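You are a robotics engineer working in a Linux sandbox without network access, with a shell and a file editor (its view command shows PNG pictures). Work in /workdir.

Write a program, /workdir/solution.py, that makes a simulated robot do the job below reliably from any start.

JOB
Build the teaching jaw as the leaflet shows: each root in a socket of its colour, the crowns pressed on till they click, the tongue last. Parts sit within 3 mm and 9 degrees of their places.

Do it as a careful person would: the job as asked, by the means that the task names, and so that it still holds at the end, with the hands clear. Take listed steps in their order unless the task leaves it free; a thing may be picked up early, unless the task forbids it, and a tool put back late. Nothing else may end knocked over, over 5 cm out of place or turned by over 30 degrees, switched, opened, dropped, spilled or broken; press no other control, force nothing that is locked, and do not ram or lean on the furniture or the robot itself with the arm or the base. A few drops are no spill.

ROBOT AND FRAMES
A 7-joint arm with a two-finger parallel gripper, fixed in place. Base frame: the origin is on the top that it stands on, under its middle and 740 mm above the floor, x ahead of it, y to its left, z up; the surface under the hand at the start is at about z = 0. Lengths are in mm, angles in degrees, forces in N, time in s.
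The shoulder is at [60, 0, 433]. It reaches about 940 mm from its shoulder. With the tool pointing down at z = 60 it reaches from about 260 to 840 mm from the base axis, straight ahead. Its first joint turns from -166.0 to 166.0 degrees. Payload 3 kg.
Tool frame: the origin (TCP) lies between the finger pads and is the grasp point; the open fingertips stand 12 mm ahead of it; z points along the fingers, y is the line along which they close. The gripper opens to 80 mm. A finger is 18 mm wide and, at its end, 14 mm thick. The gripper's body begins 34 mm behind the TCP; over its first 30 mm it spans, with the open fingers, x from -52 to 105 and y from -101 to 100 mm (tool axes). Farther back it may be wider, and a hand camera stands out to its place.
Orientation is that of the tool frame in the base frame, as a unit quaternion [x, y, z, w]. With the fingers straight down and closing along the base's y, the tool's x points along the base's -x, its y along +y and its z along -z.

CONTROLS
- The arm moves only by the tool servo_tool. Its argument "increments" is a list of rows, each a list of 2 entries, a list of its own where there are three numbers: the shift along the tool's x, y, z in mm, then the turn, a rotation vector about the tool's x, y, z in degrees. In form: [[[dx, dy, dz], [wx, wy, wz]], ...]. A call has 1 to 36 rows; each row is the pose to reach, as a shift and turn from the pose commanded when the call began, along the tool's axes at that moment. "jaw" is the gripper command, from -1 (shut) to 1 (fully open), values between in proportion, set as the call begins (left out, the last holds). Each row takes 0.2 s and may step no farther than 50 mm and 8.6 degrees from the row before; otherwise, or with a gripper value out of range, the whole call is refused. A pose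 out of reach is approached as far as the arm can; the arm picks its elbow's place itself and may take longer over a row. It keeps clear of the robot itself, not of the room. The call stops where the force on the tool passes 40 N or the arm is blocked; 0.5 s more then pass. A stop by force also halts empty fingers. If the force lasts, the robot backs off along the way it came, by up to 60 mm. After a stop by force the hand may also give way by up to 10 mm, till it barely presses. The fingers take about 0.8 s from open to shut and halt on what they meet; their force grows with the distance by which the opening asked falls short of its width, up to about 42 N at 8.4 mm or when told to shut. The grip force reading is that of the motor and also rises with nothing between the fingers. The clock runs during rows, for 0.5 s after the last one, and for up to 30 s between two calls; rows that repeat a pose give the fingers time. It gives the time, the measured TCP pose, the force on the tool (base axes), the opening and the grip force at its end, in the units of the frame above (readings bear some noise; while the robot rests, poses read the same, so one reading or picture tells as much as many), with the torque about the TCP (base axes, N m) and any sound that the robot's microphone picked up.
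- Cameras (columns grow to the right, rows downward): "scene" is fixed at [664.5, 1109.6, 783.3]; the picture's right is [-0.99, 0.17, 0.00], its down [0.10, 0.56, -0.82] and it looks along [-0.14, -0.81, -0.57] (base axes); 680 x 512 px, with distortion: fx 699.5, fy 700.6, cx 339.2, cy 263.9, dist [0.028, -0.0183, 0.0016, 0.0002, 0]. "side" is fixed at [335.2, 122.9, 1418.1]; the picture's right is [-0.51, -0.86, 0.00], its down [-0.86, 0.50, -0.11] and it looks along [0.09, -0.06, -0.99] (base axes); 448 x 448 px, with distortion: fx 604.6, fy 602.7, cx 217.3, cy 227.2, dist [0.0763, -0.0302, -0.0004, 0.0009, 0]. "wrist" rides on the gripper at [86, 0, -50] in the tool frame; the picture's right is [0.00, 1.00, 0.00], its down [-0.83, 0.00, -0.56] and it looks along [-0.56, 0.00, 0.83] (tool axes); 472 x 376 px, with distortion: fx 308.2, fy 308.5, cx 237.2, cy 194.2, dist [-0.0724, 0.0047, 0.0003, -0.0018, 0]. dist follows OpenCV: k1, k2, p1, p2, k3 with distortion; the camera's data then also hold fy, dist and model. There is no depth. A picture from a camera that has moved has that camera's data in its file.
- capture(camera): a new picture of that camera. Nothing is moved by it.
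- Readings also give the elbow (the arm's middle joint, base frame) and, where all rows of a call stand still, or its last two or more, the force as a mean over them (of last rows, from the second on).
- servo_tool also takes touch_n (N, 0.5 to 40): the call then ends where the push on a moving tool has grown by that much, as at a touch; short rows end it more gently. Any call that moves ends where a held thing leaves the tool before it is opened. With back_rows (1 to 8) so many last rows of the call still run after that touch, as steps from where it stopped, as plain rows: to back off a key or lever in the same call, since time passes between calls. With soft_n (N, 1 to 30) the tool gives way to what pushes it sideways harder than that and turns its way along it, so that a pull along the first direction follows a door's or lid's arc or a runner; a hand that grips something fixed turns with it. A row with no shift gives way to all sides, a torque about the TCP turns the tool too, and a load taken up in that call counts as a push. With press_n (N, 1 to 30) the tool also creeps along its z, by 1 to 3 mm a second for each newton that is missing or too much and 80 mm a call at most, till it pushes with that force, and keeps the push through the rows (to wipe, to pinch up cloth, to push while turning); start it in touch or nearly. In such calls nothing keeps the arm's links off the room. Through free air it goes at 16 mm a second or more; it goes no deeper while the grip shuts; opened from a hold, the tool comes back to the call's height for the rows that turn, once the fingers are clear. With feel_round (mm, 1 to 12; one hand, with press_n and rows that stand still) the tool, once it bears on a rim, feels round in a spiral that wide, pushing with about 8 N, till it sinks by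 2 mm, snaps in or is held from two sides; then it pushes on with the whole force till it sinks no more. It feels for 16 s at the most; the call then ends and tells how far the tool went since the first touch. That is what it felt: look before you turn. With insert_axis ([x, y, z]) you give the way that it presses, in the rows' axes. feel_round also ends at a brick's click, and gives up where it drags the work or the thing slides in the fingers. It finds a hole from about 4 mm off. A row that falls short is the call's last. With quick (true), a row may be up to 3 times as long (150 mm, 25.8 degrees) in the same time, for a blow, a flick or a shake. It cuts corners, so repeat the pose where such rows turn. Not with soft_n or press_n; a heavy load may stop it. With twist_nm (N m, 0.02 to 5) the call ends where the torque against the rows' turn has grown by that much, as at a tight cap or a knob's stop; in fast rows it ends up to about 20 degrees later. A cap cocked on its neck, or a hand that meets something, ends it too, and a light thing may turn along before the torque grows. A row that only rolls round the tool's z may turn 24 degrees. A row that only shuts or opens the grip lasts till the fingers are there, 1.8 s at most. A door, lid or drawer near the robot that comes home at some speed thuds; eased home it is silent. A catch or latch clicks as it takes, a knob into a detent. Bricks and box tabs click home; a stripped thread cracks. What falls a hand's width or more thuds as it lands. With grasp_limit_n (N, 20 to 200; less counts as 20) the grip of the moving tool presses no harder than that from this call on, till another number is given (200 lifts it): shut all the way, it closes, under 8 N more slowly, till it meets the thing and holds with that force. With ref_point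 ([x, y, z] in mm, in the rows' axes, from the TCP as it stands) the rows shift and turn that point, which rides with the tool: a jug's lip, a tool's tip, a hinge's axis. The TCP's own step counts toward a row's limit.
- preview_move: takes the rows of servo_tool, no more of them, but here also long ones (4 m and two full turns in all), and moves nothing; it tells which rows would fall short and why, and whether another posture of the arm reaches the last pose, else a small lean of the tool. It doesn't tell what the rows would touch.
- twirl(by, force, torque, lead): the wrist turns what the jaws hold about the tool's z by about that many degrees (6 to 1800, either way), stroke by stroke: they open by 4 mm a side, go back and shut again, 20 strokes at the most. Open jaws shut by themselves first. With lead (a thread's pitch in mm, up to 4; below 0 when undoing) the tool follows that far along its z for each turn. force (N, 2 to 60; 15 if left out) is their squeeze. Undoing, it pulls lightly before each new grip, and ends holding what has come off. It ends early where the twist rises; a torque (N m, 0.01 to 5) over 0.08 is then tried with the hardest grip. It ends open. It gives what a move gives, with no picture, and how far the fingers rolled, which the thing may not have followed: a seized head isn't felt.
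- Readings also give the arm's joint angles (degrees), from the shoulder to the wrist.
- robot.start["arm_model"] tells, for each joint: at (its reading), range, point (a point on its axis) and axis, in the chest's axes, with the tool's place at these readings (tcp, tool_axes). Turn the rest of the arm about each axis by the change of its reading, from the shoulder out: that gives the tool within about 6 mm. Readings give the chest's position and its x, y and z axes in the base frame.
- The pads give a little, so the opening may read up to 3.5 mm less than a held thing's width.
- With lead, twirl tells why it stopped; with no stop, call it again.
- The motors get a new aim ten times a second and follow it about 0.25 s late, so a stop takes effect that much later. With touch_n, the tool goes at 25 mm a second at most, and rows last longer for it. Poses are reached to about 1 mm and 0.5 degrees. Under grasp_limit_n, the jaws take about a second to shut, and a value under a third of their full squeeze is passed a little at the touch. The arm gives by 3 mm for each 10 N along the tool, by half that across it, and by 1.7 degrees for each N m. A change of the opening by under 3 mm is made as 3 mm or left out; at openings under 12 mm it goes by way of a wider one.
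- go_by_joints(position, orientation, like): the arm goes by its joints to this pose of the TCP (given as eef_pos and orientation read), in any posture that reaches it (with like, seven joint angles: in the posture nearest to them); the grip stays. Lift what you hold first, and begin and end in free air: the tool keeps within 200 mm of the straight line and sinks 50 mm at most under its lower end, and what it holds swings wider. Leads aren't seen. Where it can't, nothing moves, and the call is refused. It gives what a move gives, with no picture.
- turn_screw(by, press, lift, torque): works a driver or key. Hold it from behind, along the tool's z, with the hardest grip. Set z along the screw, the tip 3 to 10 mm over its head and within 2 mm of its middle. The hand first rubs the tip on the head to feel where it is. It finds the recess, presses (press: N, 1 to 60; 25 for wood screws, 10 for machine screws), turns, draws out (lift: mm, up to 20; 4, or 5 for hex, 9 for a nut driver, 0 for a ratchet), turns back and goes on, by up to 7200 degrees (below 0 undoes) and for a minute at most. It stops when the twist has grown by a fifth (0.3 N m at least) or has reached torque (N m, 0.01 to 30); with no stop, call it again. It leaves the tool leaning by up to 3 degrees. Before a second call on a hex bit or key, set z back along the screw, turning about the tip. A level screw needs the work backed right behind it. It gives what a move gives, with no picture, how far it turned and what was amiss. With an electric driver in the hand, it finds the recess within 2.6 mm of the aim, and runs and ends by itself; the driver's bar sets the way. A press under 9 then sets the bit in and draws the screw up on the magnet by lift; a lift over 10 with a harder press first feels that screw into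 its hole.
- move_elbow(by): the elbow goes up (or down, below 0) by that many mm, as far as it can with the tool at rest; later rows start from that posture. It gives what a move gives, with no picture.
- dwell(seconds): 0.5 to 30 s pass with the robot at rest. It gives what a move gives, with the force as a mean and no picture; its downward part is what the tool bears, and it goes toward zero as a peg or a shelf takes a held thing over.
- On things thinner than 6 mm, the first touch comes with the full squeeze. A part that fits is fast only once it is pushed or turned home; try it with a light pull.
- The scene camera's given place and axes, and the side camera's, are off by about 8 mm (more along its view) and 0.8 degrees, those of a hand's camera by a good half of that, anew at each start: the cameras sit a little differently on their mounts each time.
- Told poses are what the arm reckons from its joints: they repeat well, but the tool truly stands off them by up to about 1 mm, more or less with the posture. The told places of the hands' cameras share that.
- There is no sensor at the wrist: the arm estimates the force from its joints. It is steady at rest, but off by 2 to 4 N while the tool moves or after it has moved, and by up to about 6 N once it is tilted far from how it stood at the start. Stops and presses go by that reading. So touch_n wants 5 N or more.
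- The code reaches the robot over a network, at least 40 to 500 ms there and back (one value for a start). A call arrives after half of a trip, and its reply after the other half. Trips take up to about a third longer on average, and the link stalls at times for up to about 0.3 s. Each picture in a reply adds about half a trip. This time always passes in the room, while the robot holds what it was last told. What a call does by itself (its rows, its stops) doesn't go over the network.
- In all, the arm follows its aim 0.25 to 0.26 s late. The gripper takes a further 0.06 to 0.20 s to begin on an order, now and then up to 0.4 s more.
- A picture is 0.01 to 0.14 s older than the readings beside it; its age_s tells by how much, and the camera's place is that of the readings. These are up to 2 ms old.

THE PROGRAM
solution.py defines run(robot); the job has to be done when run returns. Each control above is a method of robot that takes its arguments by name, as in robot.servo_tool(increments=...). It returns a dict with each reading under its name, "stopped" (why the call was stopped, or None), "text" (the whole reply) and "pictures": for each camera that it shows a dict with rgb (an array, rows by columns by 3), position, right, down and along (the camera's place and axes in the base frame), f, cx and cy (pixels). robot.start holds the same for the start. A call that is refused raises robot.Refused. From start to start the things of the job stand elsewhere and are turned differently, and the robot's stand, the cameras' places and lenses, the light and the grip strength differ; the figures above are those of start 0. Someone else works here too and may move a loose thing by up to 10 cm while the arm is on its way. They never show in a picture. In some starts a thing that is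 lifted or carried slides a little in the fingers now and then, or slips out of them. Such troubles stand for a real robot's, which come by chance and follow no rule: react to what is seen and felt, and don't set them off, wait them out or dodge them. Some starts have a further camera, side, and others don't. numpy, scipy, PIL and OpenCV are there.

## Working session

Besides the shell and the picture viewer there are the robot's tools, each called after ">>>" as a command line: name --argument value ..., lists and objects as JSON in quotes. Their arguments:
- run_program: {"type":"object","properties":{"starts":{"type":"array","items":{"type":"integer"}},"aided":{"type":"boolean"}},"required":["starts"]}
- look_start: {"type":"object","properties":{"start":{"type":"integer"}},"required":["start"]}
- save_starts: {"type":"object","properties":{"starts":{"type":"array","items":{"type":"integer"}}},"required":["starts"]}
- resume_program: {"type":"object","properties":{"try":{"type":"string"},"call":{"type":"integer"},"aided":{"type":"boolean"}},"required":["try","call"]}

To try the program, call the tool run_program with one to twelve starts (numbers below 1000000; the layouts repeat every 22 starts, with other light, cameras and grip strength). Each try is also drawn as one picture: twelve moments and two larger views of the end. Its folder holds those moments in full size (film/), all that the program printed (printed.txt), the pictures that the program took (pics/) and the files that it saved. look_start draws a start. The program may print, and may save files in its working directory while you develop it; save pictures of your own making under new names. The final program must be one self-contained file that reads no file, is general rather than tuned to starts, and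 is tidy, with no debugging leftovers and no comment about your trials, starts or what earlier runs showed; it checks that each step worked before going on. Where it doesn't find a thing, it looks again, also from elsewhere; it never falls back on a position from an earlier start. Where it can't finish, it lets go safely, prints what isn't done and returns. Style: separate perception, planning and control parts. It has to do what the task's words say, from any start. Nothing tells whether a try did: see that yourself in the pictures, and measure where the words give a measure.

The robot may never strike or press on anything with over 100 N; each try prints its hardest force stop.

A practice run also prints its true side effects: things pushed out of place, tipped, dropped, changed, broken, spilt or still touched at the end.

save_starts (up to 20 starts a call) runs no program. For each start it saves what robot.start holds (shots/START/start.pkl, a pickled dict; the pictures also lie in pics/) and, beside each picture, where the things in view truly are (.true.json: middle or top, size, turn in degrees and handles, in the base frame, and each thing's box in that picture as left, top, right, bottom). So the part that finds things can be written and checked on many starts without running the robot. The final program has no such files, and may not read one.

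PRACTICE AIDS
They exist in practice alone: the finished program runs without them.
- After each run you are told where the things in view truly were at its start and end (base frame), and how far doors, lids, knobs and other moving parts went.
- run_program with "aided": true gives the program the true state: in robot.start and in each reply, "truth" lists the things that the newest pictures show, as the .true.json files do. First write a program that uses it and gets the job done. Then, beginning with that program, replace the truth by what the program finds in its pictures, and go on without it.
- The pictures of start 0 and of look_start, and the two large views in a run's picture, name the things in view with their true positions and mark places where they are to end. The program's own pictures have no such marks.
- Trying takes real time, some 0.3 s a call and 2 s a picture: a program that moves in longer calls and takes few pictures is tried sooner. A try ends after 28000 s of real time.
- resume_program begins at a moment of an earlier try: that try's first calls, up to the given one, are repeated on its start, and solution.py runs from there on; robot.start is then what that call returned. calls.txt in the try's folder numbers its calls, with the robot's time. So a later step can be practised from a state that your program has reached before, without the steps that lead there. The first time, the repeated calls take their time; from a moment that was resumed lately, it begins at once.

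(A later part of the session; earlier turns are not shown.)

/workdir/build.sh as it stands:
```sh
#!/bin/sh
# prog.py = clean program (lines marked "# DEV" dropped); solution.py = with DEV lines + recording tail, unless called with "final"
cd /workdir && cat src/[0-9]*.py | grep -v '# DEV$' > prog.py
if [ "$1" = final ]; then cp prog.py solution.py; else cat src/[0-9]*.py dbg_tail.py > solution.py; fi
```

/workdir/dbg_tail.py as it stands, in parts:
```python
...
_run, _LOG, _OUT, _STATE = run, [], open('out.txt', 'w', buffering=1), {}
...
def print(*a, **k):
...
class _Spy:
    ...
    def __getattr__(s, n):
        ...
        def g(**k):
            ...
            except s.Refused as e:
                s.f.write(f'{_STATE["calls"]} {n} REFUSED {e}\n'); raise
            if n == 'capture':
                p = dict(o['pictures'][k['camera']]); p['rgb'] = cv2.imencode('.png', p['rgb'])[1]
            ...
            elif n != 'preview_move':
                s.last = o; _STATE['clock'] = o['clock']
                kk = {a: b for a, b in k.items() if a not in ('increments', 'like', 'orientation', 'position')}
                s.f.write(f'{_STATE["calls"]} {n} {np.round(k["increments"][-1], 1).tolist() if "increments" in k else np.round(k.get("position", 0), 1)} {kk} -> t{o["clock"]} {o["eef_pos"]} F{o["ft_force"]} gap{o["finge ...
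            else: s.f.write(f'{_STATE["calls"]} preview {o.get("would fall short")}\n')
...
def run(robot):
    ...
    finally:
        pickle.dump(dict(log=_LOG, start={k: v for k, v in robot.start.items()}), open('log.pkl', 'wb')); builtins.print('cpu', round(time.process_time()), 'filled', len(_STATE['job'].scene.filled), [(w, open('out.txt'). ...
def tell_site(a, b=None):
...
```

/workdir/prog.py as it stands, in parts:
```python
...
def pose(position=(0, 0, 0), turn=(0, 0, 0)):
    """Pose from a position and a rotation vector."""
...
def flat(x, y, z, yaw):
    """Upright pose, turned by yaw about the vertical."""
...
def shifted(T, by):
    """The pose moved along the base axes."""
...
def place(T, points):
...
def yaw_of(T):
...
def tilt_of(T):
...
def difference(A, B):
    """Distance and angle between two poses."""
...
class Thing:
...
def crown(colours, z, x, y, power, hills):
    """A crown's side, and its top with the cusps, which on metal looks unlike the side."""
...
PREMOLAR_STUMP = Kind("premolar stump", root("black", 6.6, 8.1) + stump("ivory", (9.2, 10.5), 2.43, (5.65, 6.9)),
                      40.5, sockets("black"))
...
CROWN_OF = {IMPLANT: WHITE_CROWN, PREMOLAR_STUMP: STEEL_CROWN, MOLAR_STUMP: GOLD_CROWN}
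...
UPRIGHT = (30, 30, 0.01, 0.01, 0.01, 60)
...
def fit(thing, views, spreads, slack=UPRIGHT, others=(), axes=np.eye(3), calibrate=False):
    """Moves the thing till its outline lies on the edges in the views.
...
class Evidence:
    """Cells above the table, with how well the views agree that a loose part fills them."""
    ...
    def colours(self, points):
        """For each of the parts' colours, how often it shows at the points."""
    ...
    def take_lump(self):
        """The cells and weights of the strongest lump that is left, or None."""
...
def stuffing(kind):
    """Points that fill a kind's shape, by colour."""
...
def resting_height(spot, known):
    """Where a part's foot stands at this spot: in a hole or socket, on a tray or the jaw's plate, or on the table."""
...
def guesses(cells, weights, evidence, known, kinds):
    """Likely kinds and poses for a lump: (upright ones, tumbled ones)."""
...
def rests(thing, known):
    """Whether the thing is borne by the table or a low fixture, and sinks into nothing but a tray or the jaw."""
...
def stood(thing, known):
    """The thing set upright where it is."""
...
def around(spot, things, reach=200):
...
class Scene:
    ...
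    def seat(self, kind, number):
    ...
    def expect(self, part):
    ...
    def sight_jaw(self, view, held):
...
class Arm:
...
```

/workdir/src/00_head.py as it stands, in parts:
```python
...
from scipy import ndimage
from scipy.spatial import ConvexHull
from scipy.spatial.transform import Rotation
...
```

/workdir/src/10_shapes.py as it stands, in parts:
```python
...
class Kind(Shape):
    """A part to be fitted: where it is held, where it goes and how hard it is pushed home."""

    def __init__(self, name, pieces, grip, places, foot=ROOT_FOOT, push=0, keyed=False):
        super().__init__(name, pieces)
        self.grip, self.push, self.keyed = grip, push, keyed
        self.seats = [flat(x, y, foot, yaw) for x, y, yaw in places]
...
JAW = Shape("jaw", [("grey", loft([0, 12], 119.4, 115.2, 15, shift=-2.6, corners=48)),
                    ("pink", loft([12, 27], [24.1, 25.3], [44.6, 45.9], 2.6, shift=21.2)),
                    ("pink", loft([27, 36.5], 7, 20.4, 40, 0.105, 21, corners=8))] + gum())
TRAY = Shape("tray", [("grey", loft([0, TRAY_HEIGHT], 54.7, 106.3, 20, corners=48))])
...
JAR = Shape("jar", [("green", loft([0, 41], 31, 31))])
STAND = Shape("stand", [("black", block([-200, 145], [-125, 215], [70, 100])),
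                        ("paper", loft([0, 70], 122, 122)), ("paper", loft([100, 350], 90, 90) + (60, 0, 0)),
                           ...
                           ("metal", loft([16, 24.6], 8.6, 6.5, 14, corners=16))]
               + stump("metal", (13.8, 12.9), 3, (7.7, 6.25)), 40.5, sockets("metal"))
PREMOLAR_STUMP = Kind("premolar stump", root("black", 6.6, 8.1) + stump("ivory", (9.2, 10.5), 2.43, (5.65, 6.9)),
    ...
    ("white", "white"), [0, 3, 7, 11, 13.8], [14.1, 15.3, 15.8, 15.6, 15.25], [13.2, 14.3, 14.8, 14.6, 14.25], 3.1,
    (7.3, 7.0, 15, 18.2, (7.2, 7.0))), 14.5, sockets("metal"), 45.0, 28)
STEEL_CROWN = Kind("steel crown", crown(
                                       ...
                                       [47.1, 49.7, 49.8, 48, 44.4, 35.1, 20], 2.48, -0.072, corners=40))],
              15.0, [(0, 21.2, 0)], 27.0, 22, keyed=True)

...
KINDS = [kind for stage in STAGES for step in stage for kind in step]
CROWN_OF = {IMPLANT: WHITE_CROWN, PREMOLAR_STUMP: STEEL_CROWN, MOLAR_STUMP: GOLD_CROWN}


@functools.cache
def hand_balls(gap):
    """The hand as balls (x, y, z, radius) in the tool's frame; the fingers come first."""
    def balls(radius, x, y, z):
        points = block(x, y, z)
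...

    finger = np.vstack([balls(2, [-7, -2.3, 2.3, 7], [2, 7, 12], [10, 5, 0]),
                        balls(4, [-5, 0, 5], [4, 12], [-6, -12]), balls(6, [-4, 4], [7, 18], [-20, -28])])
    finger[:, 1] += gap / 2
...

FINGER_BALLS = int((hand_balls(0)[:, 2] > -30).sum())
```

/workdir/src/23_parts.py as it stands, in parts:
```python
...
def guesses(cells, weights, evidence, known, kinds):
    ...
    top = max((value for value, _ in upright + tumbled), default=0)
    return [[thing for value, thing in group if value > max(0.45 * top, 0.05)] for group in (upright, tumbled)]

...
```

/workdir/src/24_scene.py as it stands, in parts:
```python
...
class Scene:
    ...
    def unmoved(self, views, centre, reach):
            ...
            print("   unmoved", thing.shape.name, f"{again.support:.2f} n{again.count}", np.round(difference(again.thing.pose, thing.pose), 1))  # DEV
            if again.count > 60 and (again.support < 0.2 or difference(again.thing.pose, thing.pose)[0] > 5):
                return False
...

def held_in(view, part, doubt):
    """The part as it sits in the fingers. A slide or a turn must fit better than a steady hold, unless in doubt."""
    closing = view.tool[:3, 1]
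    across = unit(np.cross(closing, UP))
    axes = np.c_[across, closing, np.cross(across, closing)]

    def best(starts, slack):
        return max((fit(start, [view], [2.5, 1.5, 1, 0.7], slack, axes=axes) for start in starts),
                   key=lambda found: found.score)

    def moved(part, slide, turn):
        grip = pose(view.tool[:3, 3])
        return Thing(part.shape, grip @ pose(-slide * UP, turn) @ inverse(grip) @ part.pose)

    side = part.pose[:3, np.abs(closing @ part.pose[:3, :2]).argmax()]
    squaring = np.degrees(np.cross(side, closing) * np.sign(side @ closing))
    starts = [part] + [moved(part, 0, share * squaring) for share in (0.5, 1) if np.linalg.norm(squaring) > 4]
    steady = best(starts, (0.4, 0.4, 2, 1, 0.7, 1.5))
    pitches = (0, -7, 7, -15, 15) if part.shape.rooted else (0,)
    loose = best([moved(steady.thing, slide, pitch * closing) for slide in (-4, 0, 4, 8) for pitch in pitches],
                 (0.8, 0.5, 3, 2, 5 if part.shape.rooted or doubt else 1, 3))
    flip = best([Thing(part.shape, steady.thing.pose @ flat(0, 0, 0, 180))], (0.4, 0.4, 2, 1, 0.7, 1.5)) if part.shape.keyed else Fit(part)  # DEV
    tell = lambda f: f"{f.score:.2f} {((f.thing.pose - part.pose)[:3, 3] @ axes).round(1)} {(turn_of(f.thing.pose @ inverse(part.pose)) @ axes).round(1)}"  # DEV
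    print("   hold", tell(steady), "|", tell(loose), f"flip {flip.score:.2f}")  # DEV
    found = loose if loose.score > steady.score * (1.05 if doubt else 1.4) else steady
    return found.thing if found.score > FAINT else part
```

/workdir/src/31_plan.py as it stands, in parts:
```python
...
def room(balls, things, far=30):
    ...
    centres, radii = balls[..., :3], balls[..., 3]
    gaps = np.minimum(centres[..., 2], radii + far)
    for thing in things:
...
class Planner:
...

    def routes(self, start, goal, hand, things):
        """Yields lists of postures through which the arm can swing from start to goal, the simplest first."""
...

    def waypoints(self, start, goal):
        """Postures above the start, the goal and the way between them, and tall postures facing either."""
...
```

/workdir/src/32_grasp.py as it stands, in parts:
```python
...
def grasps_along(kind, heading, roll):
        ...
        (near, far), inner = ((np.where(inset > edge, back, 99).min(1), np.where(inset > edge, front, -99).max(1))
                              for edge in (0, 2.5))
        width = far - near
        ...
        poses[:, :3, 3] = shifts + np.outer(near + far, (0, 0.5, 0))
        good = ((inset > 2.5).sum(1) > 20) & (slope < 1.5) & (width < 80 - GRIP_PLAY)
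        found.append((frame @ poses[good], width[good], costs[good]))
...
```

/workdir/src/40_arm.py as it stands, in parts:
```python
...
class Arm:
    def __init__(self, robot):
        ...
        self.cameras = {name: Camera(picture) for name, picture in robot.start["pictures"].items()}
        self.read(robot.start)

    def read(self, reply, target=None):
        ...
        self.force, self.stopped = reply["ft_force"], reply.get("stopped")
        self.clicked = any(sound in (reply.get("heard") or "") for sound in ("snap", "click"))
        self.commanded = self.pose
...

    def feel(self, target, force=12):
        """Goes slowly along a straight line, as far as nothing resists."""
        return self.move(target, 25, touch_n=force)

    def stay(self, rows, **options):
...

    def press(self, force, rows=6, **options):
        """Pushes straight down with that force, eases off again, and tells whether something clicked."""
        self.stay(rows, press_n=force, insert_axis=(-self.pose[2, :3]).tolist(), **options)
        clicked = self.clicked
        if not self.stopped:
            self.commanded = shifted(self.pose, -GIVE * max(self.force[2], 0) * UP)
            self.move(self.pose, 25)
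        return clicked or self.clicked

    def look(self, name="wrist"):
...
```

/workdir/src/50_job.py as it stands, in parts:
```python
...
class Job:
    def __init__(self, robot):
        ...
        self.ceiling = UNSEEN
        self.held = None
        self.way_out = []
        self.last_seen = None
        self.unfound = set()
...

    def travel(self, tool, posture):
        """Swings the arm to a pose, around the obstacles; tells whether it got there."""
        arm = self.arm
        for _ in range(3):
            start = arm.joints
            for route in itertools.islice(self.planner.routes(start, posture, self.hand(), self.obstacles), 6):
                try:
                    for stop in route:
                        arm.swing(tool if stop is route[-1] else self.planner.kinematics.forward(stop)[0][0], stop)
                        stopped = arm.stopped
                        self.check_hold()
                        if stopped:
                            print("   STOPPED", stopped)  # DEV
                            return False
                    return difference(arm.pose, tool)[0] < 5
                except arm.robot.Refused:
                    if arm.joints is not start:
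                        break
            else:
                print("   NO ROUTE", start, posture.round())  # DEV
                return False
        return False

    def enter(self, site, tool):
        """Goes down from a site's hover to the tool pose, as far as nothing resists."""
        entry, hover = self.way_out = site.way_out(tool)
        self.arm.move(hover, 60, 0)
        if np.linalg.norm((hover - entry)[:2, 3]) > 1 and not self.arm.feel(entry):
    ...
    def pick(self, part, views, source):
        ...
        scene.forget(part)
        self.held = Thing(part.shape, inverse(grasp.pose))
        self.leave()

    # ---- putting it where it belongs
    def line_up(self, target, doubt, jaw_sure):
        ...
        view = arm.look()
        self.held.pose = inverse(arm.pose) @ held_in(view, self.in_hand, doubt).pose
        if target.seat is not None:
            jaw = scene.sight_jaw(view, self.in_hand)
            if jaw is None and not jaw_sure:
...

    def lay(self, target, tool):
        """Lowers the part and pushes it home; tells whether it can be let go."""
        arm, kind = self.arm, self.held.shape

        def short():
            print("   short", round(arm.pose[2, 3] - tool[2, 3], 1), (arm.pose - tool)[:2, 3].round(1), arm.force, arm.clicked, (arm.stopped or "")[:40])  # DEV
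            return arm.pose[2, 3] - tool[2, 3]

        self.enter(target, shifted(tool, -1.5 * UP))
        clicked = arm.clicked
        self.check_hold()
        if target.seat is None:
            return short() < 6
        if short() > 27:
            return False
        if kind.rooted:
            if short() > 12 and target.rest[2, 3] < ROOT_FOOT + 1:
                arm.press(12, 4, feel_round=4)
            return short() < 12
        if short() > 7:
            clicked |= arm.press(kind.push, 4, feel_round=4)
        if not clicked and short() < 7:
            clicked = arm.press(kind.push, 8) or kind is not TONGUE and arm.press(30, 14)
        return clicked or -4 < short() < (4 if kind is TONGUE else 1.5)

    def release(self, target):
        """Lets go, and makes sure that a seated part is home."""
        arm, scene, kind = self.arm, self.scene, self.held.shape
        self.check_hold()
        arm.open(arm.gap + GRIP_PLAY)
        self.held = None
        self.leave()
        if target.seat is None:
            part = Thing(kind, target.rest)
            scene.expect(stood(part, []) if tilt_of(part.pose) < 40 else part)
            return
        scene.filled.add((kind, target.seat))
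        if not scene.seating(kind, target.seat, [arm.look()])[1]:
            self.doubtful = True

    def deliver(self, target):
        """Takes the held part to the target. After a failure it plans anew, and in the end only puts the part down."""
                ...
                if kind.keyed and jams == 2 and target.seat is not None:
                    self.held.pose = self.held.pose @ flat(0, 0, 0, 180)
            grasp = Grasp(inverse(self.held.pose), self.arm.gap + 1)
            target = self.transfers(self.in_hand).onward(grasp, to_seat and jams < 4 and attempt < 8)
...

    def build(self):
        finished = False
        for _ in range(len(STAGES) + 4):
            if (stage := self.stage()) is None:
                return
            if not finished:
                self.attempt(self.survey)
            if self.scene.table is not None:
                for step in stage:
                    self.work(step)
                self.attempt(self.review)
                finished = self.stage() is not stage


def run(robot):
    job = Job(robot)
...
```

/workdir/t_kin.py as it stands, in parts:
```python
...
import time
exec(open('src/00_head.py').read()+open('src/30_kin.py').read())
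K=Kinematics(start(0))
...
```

View /workdir/v/a.png

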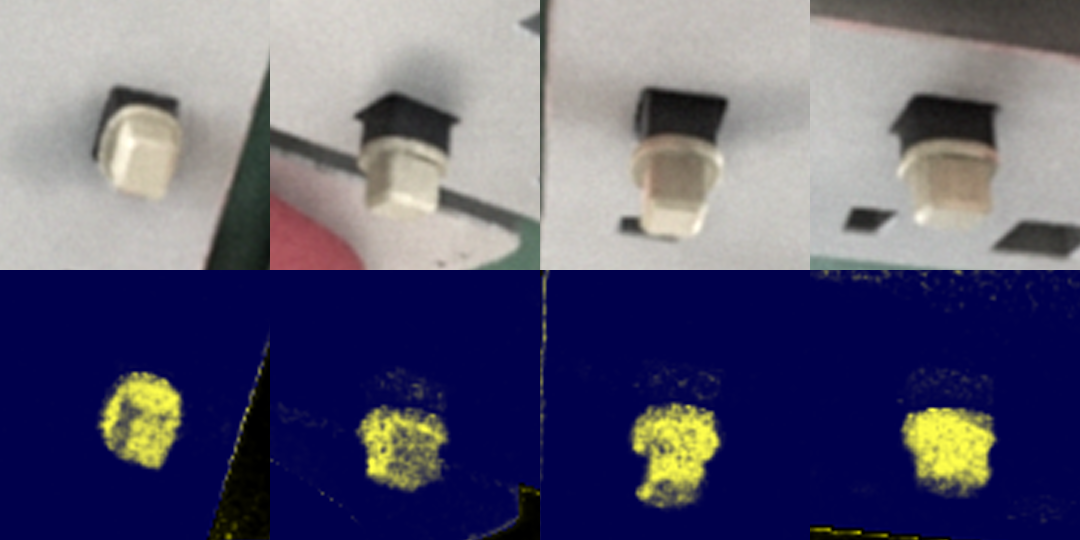

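```bash
cd /workdir && cat > t_why3.py <<'EOF'
from sv import *
R=Run(sys.argv[1]); idx=eval(sys.argv[2]); spot=np.array(eval(sys.argv[3]),float)
S=R.scene(idx[0],True); V=[R.view(i) for i in idx]
E=Evidence(V,S.things,S.table,spot[:2]-40,spot[:2]+40)
l=E.take_lump(); up,tu=guesses(*l,E,S.things,S.wanted)
print([(t.shape.name,t.pose[:3,3].round(),round(yaw_of(t.pose))) for t in up], [t.shape.name for t in tu])
known=around(spot,S.things)
for yaw in (0,45,90,135):
    t=Thing(PREMOLAR_STUMP,flat(*resting_height(spot,known),yaw)); f=fit(t,V,[3,2,2,1.5,1,1],UPRIGHT,known); print(yaw,t.pose[:3,3],f.thing.pose[:3,3],round(yaw_of(f.thing.pose)),f.support,f.paint,f.count,f.score,rests(f.thing,known))
cols=E.colours(place(f.thing.pose,stuffing(PREMOLAR_STUMP)['black'])); print(cols['black'].mean()); cols=E.colours(place(f.thing.pose,stuffing(PREMOLAR_STUMP)['ivory'])); print(cols['ivory'].mean(),cols['white'].mean())
EOF
OMP_NUM_THREADS=1 python3 t_why3.py 014_start12 "[170,171,172,173]" "(348.4,-44.3,23)"; cat t_parts.py
```

```text
[('implant', array([336., -52.,  16.]), 0), ('implant', array([336., -52.,  16.]), 45), ('implant', array([336., -52.,  16.]), 90), ('implant', array([336., -52.,  16.]), 135), ('white crown', array([344., -52.,  16.]), 0), ('white crown', array([340., -40.,  16.]), 45), ('white crown', array([340., -40.,  16.]), 90), ('white crown', array([340., -40.,  16.]), 135), ('steel crown', array([336., -52.,  16.]), 0), ('steel crown', array([336., -52.,  16.]), 45), ('steel crown', array([340., -56.,  16.]), 90), ('steel crown', array([336., -52.,  16.]), 135)] ['implant', 'implant', 'implant', 'implant', 'implant', 'implant', 'implant', 'implant', 'white crown', 'white crown', 'white crown', 'white crown', 'white crown', 'white crown', 'white crown', 'white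 crown', 'steel crown', 'steel crown', 'steel crown', 'steel crown', 'steel crown', 'steel crown', 'steel crown', 'steel crown']
0 [348.7  -44.45   4.  ] [348.21 -44.6    4.  ] 44 0.4208896315177223 0.553074 254 0.20111194117686318 True
45 [348.7  -44.45   4.  ] [348.22 -44.58   4.  ] 44 0.4242213161549806 0.54880214 253 0.20103014317930654 True
90 [348.7  -44.45   4.  ] [348.35 -44.     4.  ] 102 0.30569310601871863 0.4184309 258 0.11074211904616867 True
135 [348.7  -44.45   4.  ] [348.48 -44.21   4.  ] 128 0.3164827435278074 0.4565984 258 0.12510880128362412 True
0.13169396168610076
0.6389695869241324 0.4579272682571577
from sv import *
import collections
K={'model '+k.name:k for k in KINDS}
for s in map(int,sys.argv[1:]):
    L,V,fx=scene(s); t0=time.time(); table=Table(V); J=fx[1].pose
    c=place(J,block([-520,520],[-350,350],[0]))
    P=find_parts(V,fx,table,c.min(0)[:2],c.max(0)[:2],KINDS); dt=time.time()-t0
    ALL=P; P=[p for k in KINDS for p in sorted([q for q in ALL if q.thing.shape is k],key=lambda q:-q.score)[:len(k.seats)]]
    T=[t for t in truths(L) if t['name'] in K]; used=set(); bad=[]; errs=[]
    for p in P:
        d=[np.linalg.norm(p.thing.middle-t['centre']) for t in T]; k=int(np.argmin(d)); t=T[k]; kind=p.thing.shape
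        info=f'{kind.name}@{p.thing.middle.round()} tilt{tilt_of(p.thing.pose):.0f} sup{p.support:.2f} p{p.paint:.2f} n{p.count}'
        if d[k]<15:
            used.add(k); e=wrap(yaw_of(p.thing.pose)-t['yaw'],360 if kind.keyed else 180)
            if K[t['name']] is not kind or d[k]>3.5 or abs(tilt_of(p.thing.pose)-t['tilt'])>8 or abs(e)>12: bad.append(f'  BAD {info} true {t["name"]} d{d[k]:.1f} yawerr{e:.0f} tilt{t["tilt"]}')
            errs.append((d[k],abs(e),p.score))
        elif kind not in (WISDOM,TONGUE,WHITE_CROWN,STEEL_CROWN,GOLD_CROWN) or tilt_of(p.thing.pose)>5 or p.score<.2 or sum(q.thing.shape is kind for q in P)>len(kind.seats): bad.append('  EXTRA '+info)
    bad+=[f'  MISS {t["name"]} {t["centre"]} tilt{t["tilt"]}' for k,t in enumerate(T) if k not in used]
    cnt=collections.Counter(p.thing.shape for p in P)
    print(s,f'{dt:.0f}s',len(ALL),'dropped',[round(p.score,2) for p in ALL if p not in P],'med',np.median(errs,0),'minscore',round(min(e[2] for e in errs),2),{k.name:cnt[k] for k in KINDS if cnt[k]!=len(k.seats)}); [print(b) for b in bad]; sys.stdout.flush()
    pickle.dump([(p.thing.shape.name,p.thing.pose,p.support,p.paint) for p in P],open(f'v/parts{s}.pkl','wb'))
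```

```bash
cd /workdir && mkdir -p bak && cp -r src bak/src_014 && python3 - <<'EOF'
import re
def sub(path, old, new, count=1):
    s=open(path).read()
    assert s.count(old)>=1, (path, old)
    assert count!=1 or s.count(old)==1, (path, old, s.count(old))
    open(path,'w').write(s.replace(old,new))
P='src/10_shapes.py'
sub(P,'''("pink", loft([12, 27], [24.1, 25.3], [44.6, 45.9], 2.6, shift=21.2)),
                    ("pink", loft([27, 36.5], 7, 20.4, 40, 0.105, 21, corners=8))]''','''("pink", loft([12, 27, 30], [24.1, 25.3, 22.8], [44.6, 45.9, 43.4], 2.6, shift=21.2)),
                    ("pink", loft([30, 39], 7, 20.4, 40, 0.105, 21, corners=8))]''')
sub(P,'block([-200, 145], [-125, 215], [70, 100])','block([-205, 150], [-130, 220], [65, 105])')
sub(P,'''    """A part to be fitted: where it is held, where it goes and how hard it is pushed home."""

    def __init__(self, name, pieces, grip, places, foot=ROOT_FOOT, push=0, keyed=False):
        super().__init__(name, pieces)
        self.grip, self.push, self.keyed = grip, push, keyed''','''    """A part to be fitted: how high it is held, where it goes, and whether it goes in one way round only."""

    def __init__(self, name, pieces, grip, places, foot=ROOT_FOOT, keyed=False):
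        super().__init__(name, pieces)
        self.grip, self.keyed = grip, keyed''')
sub(P,', 45.0, 28)',', 45.3)',3)
sub(P,'27.0, 22, keyed=True','30.0, keyed=True')
sub(P,'40.5, sockets','41.0, sockets',3)
sub(P,'''    finger = np.vstack([balls(2, [-7, -2.3, 2.3, 7], [2, 7, 12], [10, 5, 0]),
''','''    finger = np.vstack([balls(0.5, [-8.5, 8.5], [0.5, 13.5], [11.5]),
                        balls(2, [-7, -2.3, 2.3, 7], [2, 7, 12], [10, 5, 0]),
''')
sub(P,'''


FINGER_BALLS = int((hand_balls(0)[:, 2] > -30).sum())
''','''

FINGER_BALLS = int((hand_balls(0)[:, 2] > -30).sum())

''')
P='src/23_parts.py'
sub(P,'''    return [[thing for value, thing in group if value > max(0.45 * top, 0.05)] for group in (upright, tumbled)]''',
'''    return [[thing for value, thing in group if value > max(share * top, 0.05)]
            for group, share in ((upright, 0.25), (tumbled, 0.45))]''')
P='src/24_scene.py'
sub(P,'again.count > 60 and (again.support < 0.2 or','again.count > 150 and (again.support < 0.2 or')
s=open(P).read(); i=s.index('def held_in(')
s=s[:i]+'''def held_in(view, part, doubt):
    """How a part that was taken like this sits in the fingers; only in doubt may it have slid or swung far."""
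    closing = view.tool[:3, 1]
    across = unit(np.cross(closing, UP))
    axes = np.c_[across, closing, np.cross(across, closing)]

    def best(starts, slack):
        return max((fit(start, [view], [2.5, 1.5, 1, 0.7], slack, axes=axes) for start in starts),
                   key=lambda found: found.score)

    def moved(part, slide, turn):
        grip = pose(view.tool[:3, 3])
        return Thing(part.shape, grip @ pose(-slide * UP, turn) @ inverse(grip) @ part.pose)

    side = part.pose[:3, np.abs(closing @ part.pose[:3, :2]).argmax()]
    squaring = np.degrees(np.cross(side, closing) * np.sign(side @ closing))
    starts = [part] + [moved(part, 0, share * squaring) for share in (0.5, 1) if np.linalg.norm(squaring) > 4]
    found = best(starts, (0.4, 0.4, 1, 1, 0.7, 1.5))
    tell = lambda f: f"{f.score:.2f} {((f.thing.pose - part.pose)[:3, 3] @ axes).round(1)} {(turn_of(f.thing.pose @ inverse(part.pose)) @ axes).round(1)}"  # DEV
    print("   hold", tell(found))  # DEV
    if doubt:
        loose = best([moved(found.thing, slide, pitch * closing) for slide in (-3, 0, 4) for pitch in (-6, 0, 6)],
                     (0.6, 0.4, 2, 1.5, 2, 2))
        print("   loose", tell(loose))  # DEV
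        if loose.score > max(0.2, 1.1 * found.score):
            found = loose
    return found.thing if found.score > FAINT else part


'''
open(P,'w').write(s)
P='src/32_grasp.py'
sub(P,'for edge in (0, 2.5))','for edge in (-1.5, 2.5))')
sub(P,'slope < 1.5)','slope < 1.8)')
P='src/31_plan.py'
sub(P,'gaps = np.minimum(centres[..., 2], radii + far)','gaps = np.minimum(centres[..., 2] - 1, radii + far)')
s=open(P).read(); i=s.index('    def routes('); j=s.index('    def waypoints(')
s=s[:i]+s[j:]
s+='''

class Roadmap:
    """Postures between which the arm may swing: the start, the goal, waypoints and where it has lately been."""
    START, GOAL = 0, 1

    def __init__(self, planner, start, goal, trail, hand, things):
        self.planner, self.hand, self.things = planner, hand, things
        vias = np.vstack([planner.waypoints(start, goal), *trail])
        self.stops = np.vstack([start, goal, vias[self.survey(vias)[0] > 8]])
        self.costs = np.abs(self.stops[:, None] - self.stops).sum(2) + 60
        self.strays = {}

    def survey(self, q):
        """The arm's clearance and the tool's position at each posture."""
        tools = self.planner.kinematics.forward(q)[0]
        balls = np.hstack([carried(tools, self.hand), self.planner.links(q)])
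        return room(balls, self.things).min(1), tools[:, :3, 3]

    def stray(self, a, b):
        """How far a leg strays from the straight line; infinite if it isn't free."""
        if (a, b) not in self.strays:
            change = self.stops[b] - self.stops[a]
            share = np.linspace(0, 1, int(np.abs(change).max() / 2) + 6)[:, None]
            gaps, path = self.survey(self.stops[a] + share * change)
            gone, left = (np.linalg.norm(path - end, axis=1) for end in path[[0, -1]])
            needed = np.minimum(gaps[0] - 1 + 0.15 * gone, gaps[-1] - 1 + 0.15 * left).clip(max=TRANSIT_ROOM)
            free = (gaps >= needed).all() and min(path[0, 2], path[-1, 2]) - path[:, 2].min() < 40
            stray = np.linalg.norm(path - path[0] - share * (path[-1] - path[0]), axis=1).max()
            self.strays[a, b] = self.strays[b, a] = stray if free else np.inf
        return self.strays[a, b]

    def straight(self, a, b):
        """Whether a leg is so short that a straight move does as well."""
        return self.stray(a, b) < 8 and np.abs(self.stops[b] - self.stops[a]).max() < 35

    def close(self, a, b):
        self.costs[a, b] = self.costs[b, a] = np.inf

    def after(self, here):
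        """The next stop on the shortest free way to the goal, or None."""
        while (toward := dijkstra(self.costs, indices=self.GOAL, return_predecessors=True)[1])[here] >= 0:
            stop = here
            while stop != self.GOAL and self.stray(stop, toward[stop]) < 180:
                stop = toward[stop]
            if stop == self.GOAL:
                return toward[here]
            self.close(stop, toward[stop])
        return None
'''
open(P,'w').write(s)
sub('src/00_head.py','from scipy.spatial import ConvexHull','from scipy.sparse.csgraph import dijkstra\nfrom scipy.spatial import ConvexHull')
P='src/40_arm.py'
sub(P,'''        self.read(robot.start)
''','''        self.clicks = 0
        self.read(robot.start)
''')
sub(P,'self.clicked = any(sound','self.clicks += any(sound')
sub(P,'''    def feel(self, target, force=12):
        """Goes slowly along a straight line, as far as nothing resists."""
        return self.move(target, 25, touch_n=force)
''','''    def feel(self, target, speed=25):
        """Goes slowly along a straight line, as far as nothing resists."""
        return self.move(target, speed, touch_n=12)
''')
sub(P,'''    def press(self, force, rows=6, **options):
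        """Pushes straight down with that force, eases off again, and tells whether something clicked."""
        self.stay(rows, press_n=force, insert_axis=(-self.pose[2, :3]).tolist(), **options)
        clicked = self.clicked
''','''    def tighten(self):
        self.stay(1, jaw=-1, grasp_limit_n=200)

    def press(self, force, rows=5, **options):
        """Pushes straight down with that force and eases off again."""
        self.stay(rows, press_n=force, insert_axis=(-self.pose[2, :3]).tolist(), **options)
''')
sub(P,'''        return clicked or self.clicked
''','''
    def press_till_click(self, forces):
        """Presses harder and harder, and tells whether something clicked."""
        clicks = self.clicks
        for force in forces:
            self.press(force)
            if self.clicks > clicks:
                return True
        return False
''')
EOF
cat t_plan.py; sed -n 1,200p src/40_arm.py | tail -32
```

```text
from sv import *
K={'model '+k.name:k for k in KINDS}
def world(s):
    L,V,fx=scene(s); S=Scene(); S.jaw=fx[1]; S.fixtures=fx[2:]; S.table=Table(V)
    P=[Fit(Thing(SH[n],T),a,b,400) for n,T,a,b in pickle.load(open(f'v/parts{s}.pkl','rb'))]
    for t in truths(L):
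        if t['name'] in K and t['tilt']<3:
            k=K[t['name']]; c=np.array(t['centre'],float); z=4 if c[2]-k.middle[2]>2.2 else 0
            P=[p for p in P if np.linalg.norm(p.thing.middle-c)>15]+[Fit(Thing(k,flat(c[0],c[1],z,t['yaw'])),1,1,400)]
    S.sightings=P
    return L,S
def tell(m):
    a,b=m; g=a.grasp; y=g.pose[:3,1]
    return f'lean{g.lean:.0f} askew{abs(wrap(np.degrees(np.arctan2(y[1],y[0])),90)):.0f} roll{np.degrees(np.arcsin(y[2])):.0f} w{g.width:.1f} tcp{g.pose[:3,3].round()} tools {180-tilt_of(a.tool):.0f}->{180-tilt_of(b.tool):.0f} cost{b.cost:.1f} '+('SLANT ' if np.abs(a.hover-a.entry)[:2,3].max()>1 else '')+(f'seat{b.seat} z{b.rest[2,3]:.0f}' if b.seat is not None else f'TABLE {b.rest[:2,3].round()} tilt{tilt_of(b.rest):.0f}')
if __name__=='__main__':
  for s in map(int,sys.argv[1:]):
    L,S=world(s); pl=Planner(Kinematics(L['start'])); q=pl.kinematics.home; t0=time.time(); n=0
    for kind in KINDS:
        for _ in range(12):
            parts=sorted(S.loose(kind),key=lambda p:-tilt_of(p.pose))
            if not parts: break
            for p in parts:
                t1=time.time(); m=Transfers(pl,S,p,q).plan()
                if m: break
            if not m: print(s,' NO PLAN',kind.name,[p.middle.round() for p in parts],[round(tilt_of(p.pose)) for p in parts]); S.sightings=[f for f in S.sightings if f.thing is not p]; continue
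            a,b=m; n+=1
            if b.seat is None or a.grasp.lean>41 or b.cost>6: print(s,' ',kind.name,p.middle.round(),f'tilt{tilt_of(p.pose):.0f}',tell(m),f'{time.time()-t1:.1f}s')
            S.sightings=[f for f in S.sightings if f.thing is not p]; q=b.posture
            if b.seat is None: S.sightings.append(Fit(Thing(kind,b.rest if tilt_of(b.rest)>40 else stood(Thing(kind,b.rest),[]).pose),1,1,400))
            else: S.filled.add((kind,b.seat))
    print(s,'done',len(S.filled),'moves',n,f'{time.time()-t0:.0f}s',flush=True)

    def stay(self, rows, **options):
        self.read(self.robot.servo_tool(increments=[[[0, 0, 0], [0, 0, 0]]] * rows, **options), self.commanded)

    def open(self, width):
        self.stay(1, jaw=float(np.clip(width / 40 - 1, -1, 1)))

    def shut(self):
        self.stay(2, jaw=-1, grasp_limit_n=SQUEEZE)

    def tighten(self):
        self.stay(1, jaw=-1, grasp_limit_n=200)

    def press(self, force, rows=5, **options):
        """Pushes straight down with that force and eases off again."""
        self.stay(rows, press_n=force, insert_axis=(-self.pose[2, :3]).tolist(), **options)
        if not self.stopped:
            self.commanded = shifted(self.pose, -GIVE * max(self.force[2], 0) * UP)
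            self.move(self.pose, 25)

    def press_till_click(self, forces):
        """Presses harder and harder, and tells whether something clicked."""
        clicks = self.clicks
        for force in forces:
            self.press(force)
            if self.clicks > clicks:
                return True
        return False

    def look(self, name="wrist"):
        picture = self.robot.capture(camera=name)["pictures"][name]
        return View(self.cameras[name], picture, *((self.pose, self.gap) if name == "wrist" else ()))
```

```bash
cd /workdir && cat > ed.py <<'EOF'
def sub(path, old, new, count=1):
    s=open(path).read()
    assert s.count(old)==count, (path, old, s.count(old))
    open(path,'w').write(s.replace(old,new))
def cut(path, start, end, new):
    s=open(path).read(); i=s.index(start); j=s.index(end,i) if end else len(s)
    open(path,'w').write(s[:i]+new+s[j:])
EOF
python3 - <<'EOF'
from ed import *
P='src/50_job.py'
sub(P,'''        self.held = None
        self.way_out = []
''','''        self.held = self.as_taken = None
        self.way_out = []
        self.trail = []
''')
cut(P,'    def travel(','    def enter(','''    def travel(self, tool, posture):
        """Swings the arm to a pose, around the obstacles; tells whether it got there."""
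        arm, here = self.arm, Roadmap.START
        roads = Roadmap(self.planner, arm.joints, posture, self.trail, self.hand(), self.obstacles)
        for _ in range(12):
            if (there := roads.after(here)) is None:
                break
            target = tool if there == Roadmap.GOAL else self.planner.kinematics.forward(roads.stops[there])[0][0]
            try:
                arm.swing(target, roads.stops[there])
            except arm.robot.Refused:
                if not roads.straight(here, there):
                    roads.close(here, there)
                    continue
                arm.move(target, 80)
            self.trail, here = [roads.stops[here], *self.trail[:4]], there
            stopped = arm.stopped or difference(arm.pose, target)[0] > 5
            self.check_hold()
            if stopped:
                print("   STOPPED", stopped)  # DEV
                return False
            if here == Roadmap.GOAL:
                return True
        print("   NO ROUTE", roads.stops[0], posture.round())  # DEV
        return False

''')
sub(P,'''        self.held = Thing(part.shape, inverse(grasp.pose))
''','''        self.held = Thing(part.shape, inverse(grasp.pose))
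        self.as_taken = self.held.pose
''')
sub(P,'''        self.held.pose = inverse(arm.pose) @ held_in(view, self.in_hand, doubt).pose
''','''        part = held_in(view, Thing(self.held.shape, arm.pose @ self.as_taken), doubt)
        self.held.pose = inverse(arm.pose) @ part.pose
''')
sub(P,'scene.sight_jaw(view, self.in_hand)','scene.sight_jaw(view, part)')
cut(P,'    def lay(','    def deliver(','''    def lay(self, target, tool):
        """Lowers the part, feeling round if it catches on a rim; tells whether it is down and can be let go."""
        arm, kind, above = self.arm, self.held.shape, 0

        def short():
            print("   short", round(arm.pose[2, 3] - tool[2, 3], 1), (arm.pose - tool)[:2, 3].round(1), arm.force, arm.clicks, (arm.stopped or "")[:40])  # DEV
            return arm.pose[2, 3] - tool[2, 3]

        if kind.rooted and target.seat is not None:
            above = target.rest[2, 3] - ROOT_FOOT
            self.enter(target, shifted(tool, UP))
            deep = max(12 - above, 3)
        else:
            if self.enter(target, shifted(tool, 4 * UP)):
                arm.feel(shifted(tool, -1.5 * UP), 6)
            deep = 6
        self.check_hold()
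        if target.seat is not None and above < 1 and deep < short() < 27:
            arm.press(12, feel_round=4)
            self.check_hold()
        return short() < deep

    def press_from_above(self, crown):
        """Presses on a crown with the shut fingers till it clicks."""
        arm, hover = self.arm, self.arm.pose
        tips = place(hover, (0, 0, FINGERTIP))
        touch = shifted(hover, crown.middle + crown.shape.half[2] * UP - tips)
        self.way_out = [hover, hover]
        arm.shut()
        arm.move(shifted(touch, 15 * UP), 50)
        arm.feel(touch, 10)
        clicked = arm.press_till_click((18, 24, 30, 30))
        print("   THUMB", clicked, (arm.pose - touch)[:3, 3].round(1))  # DEV
        self.leave()
        arm.open(40)
        return clicked

    def finish(self, target, clicks):
        """Presses the part home if it needs that, lets go, and makes sure that it sits right."""
        arm, scene, kind = self.arm, self.scene, self.held.shape
        unclicked = target.seat is not None and kind in CROWN_OF.values() and arm.clicks == clicks
        if unclicked and not FORCE_THUMB:  # DEV
          if unclicked:  # DEV
            arm.tighten()  # DEV
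            unclicked = not arm.press_till_click((18, 24, 30))  # DEV
        self.check_hold()

''')
EOF
grep -n "def deliver" -A22 src/50_job.py | head -5
```

```text
322:    def deliver(self, target):
323-        """Takes the held part to the target. After a failure it plans anew, and in the end only puts the part down."""
324-        kind, to_seat, jams, jaw_sure = self.held.shape, target.seat is not None, 0, False
325-        for attempt in range(12):
326-            jaw = self.scene.jaw
```

```bash
cd /workdir && python3 - <<'EOF'
from ed import *
P='src/50_job.py'
cut(P,'    def lay(','    def deliver(','''    def lay(self, target, tool):
        """Lowers the part, feeling round if it catches on a rim; tells whether it is down."""
        arm, kind = self.arm, self.held.shape

        def short():
            print("   short", round(arm.pose[2, 3] - tool[2, 3], 1), (arm.pose - tool)[:2, 3].round(1), arm.force, arm.clicked, (arm.stopped or "")[:40])  # DEV
            return arm.pose[2, 3] - tool[2, 3]

        arm.clicked, drop, allowed = False, 0, 6
        if kind.rooted and target.seat is not None:
            drop = target.rest[2, 3] - ROOT_FOOT
            allowed = max(12 - drop, 3)
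            self.enter(target, shifted(tool, UP))
        elif self.enter(target, shifted(tool, 4 * UP)):
            arm.feel(shifted(tool, -1.5 * UP), 6)
        self.check_hold()
        if target.seat is not None and drop < 1 and allowed < short() < 27:
            arm.press(12, feel_round=4)
            self.check_hold()
        return arm.clicked or short() < allowed

    def push_home(self):
        """Presses the held tongue or crown onto its peg; tells whether that is done."""
        arm = self.arm
        if self.held.shape is TONGUE:
            arm.press(22)
            return True
        if not arm.clicked:
            arm.tighten()
        return arm.press_till_click()

    def press_from_above(self, crown):
        """Presses on a crown with the tips of the shut fingers, where it would slide through their grip."""
        arm, hover = self.arm, self.arm.pose
        touch = shifted(hover, crown.middle + crown.shape.half[2] * UP - place(hover, (0, 0, FINGERTIP)))
        self.way_out = [hover, hover]
        arm.shut()
        arm.move(shifted(touch, 12 * UP), 50)
        arm.feel(touch, 10)
        clicked = arm.press_till_click()
        print("   THUMB", clicked, (arm.pose - touch)[:3, 3].round(1))  # DEV
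        if not clicked:
            print(f"Not done: the {crown.shape.name} was pressed on, but it didn't click.")
        self.leave()
        arm.open(40)

    def release(self, target):
        """Presses home what needs it, lets go, and makes sure that a seated part sits right."""
        arm, scene, kind = self.arm, self.scene, self.held.shape
        pressed = target.seat is None or kind.rooted or self.push_home()
        self.check_hold()
        arm.open(arm.gap + GRIP_PLAY)
        self.held = None
        self.leave()
        if target.seat is None:
            part = Thing(kind, target.rest)
            scene.expect(stood(part, []) if tilt_of(part.pose) < 40 else part)
            return
        scene.filled.add((kind, target.seat))
        if not pressed:
            self.press_from_above(Thing(kind, scene.seat(kind, target.seat)))
        self.doubtful |= not scene.seating(kind, target.seat, [arm.look()])[1]

''')
sub(P,'''                    self.held.pose = self.held.pose @ flat(0, 0, 0, 180)
''','''                    self.held.pose, self.as_taken = np.array([self.held.pose, self.as_taken]) @ flat(0, 0, 0, 180)
''')
cut(P,'    def build(','def run(','''    def build(self):
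        """Goes through the stages. One that is left unfinished is taken up again with a new look over the table."""
        setbacks, surveyed = 0, False
        while (stage := self.stage()) is not None and setbacks < 4:
            if not surveyed:
                self.attempt(self.survey)
            if self.scene.table is not None:
                for step in stage:
                    self.work(step)
                self.attempt(self.review)
            surveyed = self.stage() not in STAGES[:STAGES.index(stage) + 1]
            setbacks += not surveyed


''')
P='src/40_arm.py'
sub(P,'self.clicks = 0','self.clicked = False')
sub(P,'self.clicks += any(sound','self.clicked |= any(sound')
cut(P,'    def press_till_click(','    def look(','''    def press_till_click(self):
        """Presses harder and harder, and tells whether a click has been heard."""
        for force in (18, 24, 30, 30):
            if not self.clicked:
                self.press(force)
        return self.clicked

''')
sub('src/10_shapes.py','''

@functools.cache
def hand_balls(gap):''','''FINGERTIP = 12


@functools.cache
def hand_balls(gap):''')
sub('src/10_shapes.py','''GOLD_CROWN}
FINGERTIP''','''GOLD_CROWN}

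FINGERTIP''')
P='dbg_tail.py'
sub(P,'''s.f.write(f'{_STATE["calls"]} {n} REFUSED {e}\\n'); raise''','''s.f.write(f'{_STATE["calls"]} {n} REFUSED {np.round(k.get("position", 0))} {np.round(k.get("like", 0))} {str(e)[:60]}\\n'); raise''')
sub(P,'''                s.last = o; _STATE['clock'] = o['clock']
''','''                s.last = o; _STATE['clock'] = o['clock']
                if o['clock'] > 3300 and not _STATE.get('aborted'): _STATE['aborted'] = 1; raise KeyError('DEV ABORT')
''')
sub(P,'''{o["stopped"]} {o.get("heard")}''','''{(o["stopped"] or "-")[:75]} {o.get("heard")}''')
sub(P,"('SETBACK', 'JAM', 'NOT HOME')","('SETBACK', 'JAM', 'NOT HOME', 'THUMB', 'survey')")
open(P,'a').write('''
_push = Job.push_home
Job.push_home = lambda self: self.arm.clicked if self.held.shape in (GOLD_CROWN, STEEL_CROWN) else _push(self)
''')
EOF
./build.sh && (OMP_NUM_THREADS=1 timeout 560 python3 t_plan.py 0 2 4 6 9 16 20 > v/plan_a.txt 2>&1 & OMP_NUM_THREADS=1 timeout 560 python3 t_plan.py 1 3 5 7 12 19 > v/plan_b.txt 2>&1; wait); cat v/plan_a.txt v/plan_b.txt | cut -c1-170
```

```text
0   steel crown [760. 360.  10.] tilt0 lean10 askew0 roll0 w20.7 tcp[ 0. -0. 18.] tools 10->10 cost2.4 TABLE [600. 375.] tilt0 6.0s
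0   tongue [ 152. -167.   13.] tilt0 lean45 askew0 roll0 w50.5 tcp[-0.  0. 18.] tools 45->45 cost4.5 TABLE [ 225. -300.] tilt0 4.8s
0 done 20 moves 22 66s
2   incisor [241.  36.  29.] tilt0 lean35 askew0 roll0 w17.1 tcp[ 0.  0. 38.] tools 35->35 cost3.4 TABLE [ 225. -300.] tilt0 8.0s
2   steel crown [738. 209.  10.] tilt0 lean20 askew0 roll0 w23.6 tcp[ 0.  0. 18.] tools 20->20 cost6.2 TABLE [450. 475.] tilt0 3.6s
2   tongue [ 213. -110.   13.] tilt0 lean35 askew0 roll0 w50.6 tcp[-0.  0. 18.] tools 35->35 cost4.3 TABLE [ 325. -225.] tilt0 5.9s
2 done 20 moves 23 78s
4   incisor [ 181. -108.   29.] tilt0 lean45 askew0 roll0 w16.9 tcp[ 0. -0. 41.] tools 45->45 cost3.5 seat3 z18 3.5s
4   incisor [221. 101.  25.] tilt0 lean55 askew0 roll0 w16.9 tcp[ -0. -11.  44.] tools 55->55 cost7.5 seat0 z18 8.1s
4   premolar [203.  49.  24.] tilt0 lean45 askew0 roll0 w24.1 tcp[ 0.  0. 42.] tools 45->45 cost3.3 seat1 z18 3.9s
4   tongue [ 122. -207.   13.] tilt0 lean10 askew0 roll0 w50.4 tcp[-0. -4. 18.] tools 10->10 cost6.7 SLANT seat0 z30 4.7s
4 done 20 moves 20 74s
6  NO PLAN white crown [array([837.,  94.,   9.])] [0]
6   gold crown [850. 153.   9.] tilt0 lean30 askew0 roll0 w30.3 tcp[-0.  0. 24.] tools 30->30 cost5.3 TABLE [575. 400.] tilt0 3.6s
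6   tongue [ 210. -143.   13.] tilt0 lean10 askew0 roll0 w50.4 tcp[ 0. -4. 18.] tools 10->10 cost6.8 SLANT seat0 z30 5.1s
6 done 19 moves 20 139s
9   premolar [868.  47.  24.] tilt0 lean22 askew15 roll20 w28.4 tcp[ 0.  1. 39.] tools 22->22 cost11.5 TABLE [350. 300.] tilt0 35.8s
9   white crown [869. 229.   9.] tilt0 lean30 askew0 roll0 w29.5 tcp[-4. -0. 20.] tools 30->30 cost6.9 TABLE [550. 425.] tilt0 2.7s
9   tongue [ 208. -166.   13.] tilt0 lean10 askew0 roll0 w50.2 tcp[ 0. -7. 18.] tools 10->10 cost6.2 seat0 z30 1.3s
9 done 20 moves 22 91s
16   incisor [233. 139.  25.] tilt0 lean45 askew0 roll0 w16.9 tcp[ 0. -0. 41.] tools 45->45 cost3.9 seat3 z18 3.1s
16   canine [363. 107.  30.] tilt0 lean0 askew0 roll0 w21.0 tcp[ 0.  0. 41.] tools 0->0 cost7.7 seat1 z33 4.5s
16   white crown [490. 614.   9.] tilt0 lean0 askew15 roll0 w33.0 tcp[-0. -0. 14.] tools 0->0 cost3.8 TABLE [150. 650.] tilt0 2.1s
16   gold crown [412. 705.   9.] tilt0 lean10 askew0 roll0 w30.3 tcp[ 0. -0. 18.] tools 10->10 cost2.7 TABLE [150. 650.] tilt0 5.7s
16 done 20 moves 22 51s
1   incisor [164. -94.  29.] tilt0 lean45 askew15 roll0 w15.7 tcp[-3. 11. 30.] tools 45->45 cost14.4 SLANT seat3 z30 15.2s
1 done 20 moves 20 67s
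3   incisor [229. -90.  29.] tilt0 lean60 askew0 roll0 w16.9 tcp[ 0. -0. 41.] tools 60->60 cost4.6 seat3 z18 3.6s
3   incisor [ 193. -130.   29.] tilt0 lean40 askew0 roll0 w16.9 tcp[-0.  0. 38.] tools 40->40 cost2.8 TABLE [ 250. -350.] tilt0 27.9s
3   tongue [ 151. -202.   13.] tilt0 lean10 askew0 roll0 w49.9 tcp[ 0. -9. 18.] tools 10->10 cost6.3 seat0 z30 1.2s
3 done 20 moves 21 83s
5   incisor [445. -84.  14.] tilt64 lean50 askew41 roll0 w17.2 tcp[-8.  7. 34.] tools 14->50 cost12.7 seat2 z24 9.0s
5   implant [849. 164.  19.] tilt0 lean50 askew30 roll0 w17.6 tcp[-3.  2. 44.] tools 50->50 cost9.8 TABLE [475. 375.] tilt0 4.4s
5   tongue [ 200. -133.   13.] tilt0 lean40 askew0 roll0 w50.5 tcp[-0.  0. 18.] tools 40->40 cost4.0 TABLE [ 225. -300.] tilt0 4.7s
5 done 20 moves 22 67s
7   incisor [233.  75.  25.] tilt0 lean45 askew0 roll0 w16.9 tcp[-0.  0. 41.] tools 45->45 cost4.3 seat0 z18 3.7s
7   canine [801. 154.  26.] tilt0 lean10 askew0 roll0 w20.1 tcp[ 0. -0. 38.] tools 10->10 cost3.3 TABLE [425. 375.] tilt0 4.2s
7   premolar [858.  68.  24.] tilt0 lean22 askew30 roll20 w26.1 tcp[-2. -1. 41.] tools 22->22 cost11.3 TABLE [425. 375.] tilt0 31.5s
7 done 20 moves 22 94s
12   canine [821. 208.  26.] tilt0 lean10 askew0 roll0 w20.1 tcp[-0.  0. 38.] tools 10->10 cost2.0 TABLE [400. 400.] tilt0 4.5s
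12   tongue [ 192. -124.   13.] tilt0 lean45 askew0 roll0 w49.5 tcp[ -0. -11.  18.] tools 45->45 cost7.1 TABLE [ 275. -275.] tilt0 4.4s
12 done 20 moves 22 66s
19   premolar [235. 212.  24.] tilt0 lean10 askew15 roll0 w24.4 tcp[ 4.  1. 39.] tools 10->10 cost6.1 seat2 z18 13.0s
19   molar [861. 140.  23.] tilt0 lean31 askew30 roll30 w36.2 tcp[ 4.  6. 41.] tools 31->31 cost18.4 TABLE [300. 275.] tilt0 24.3s
19   premolar stump [ 186. -146.   19.] tilt0 lean40 askew0 roll0 w11.3 tcp[-0.  0. 44.] tools 40->40 cost3.2 TABLE [ 275. -275.] tilt0 4.3s
19   steel crown [773. 431.  10.] tilt0 lean30 askew0 roll0 w20.7 tcp[ 0. -0. 18.] tools 30->30 cost4.7 TABLE [500. 475.] tilt0 3.5s
19 done 20 moves 23 89s
```

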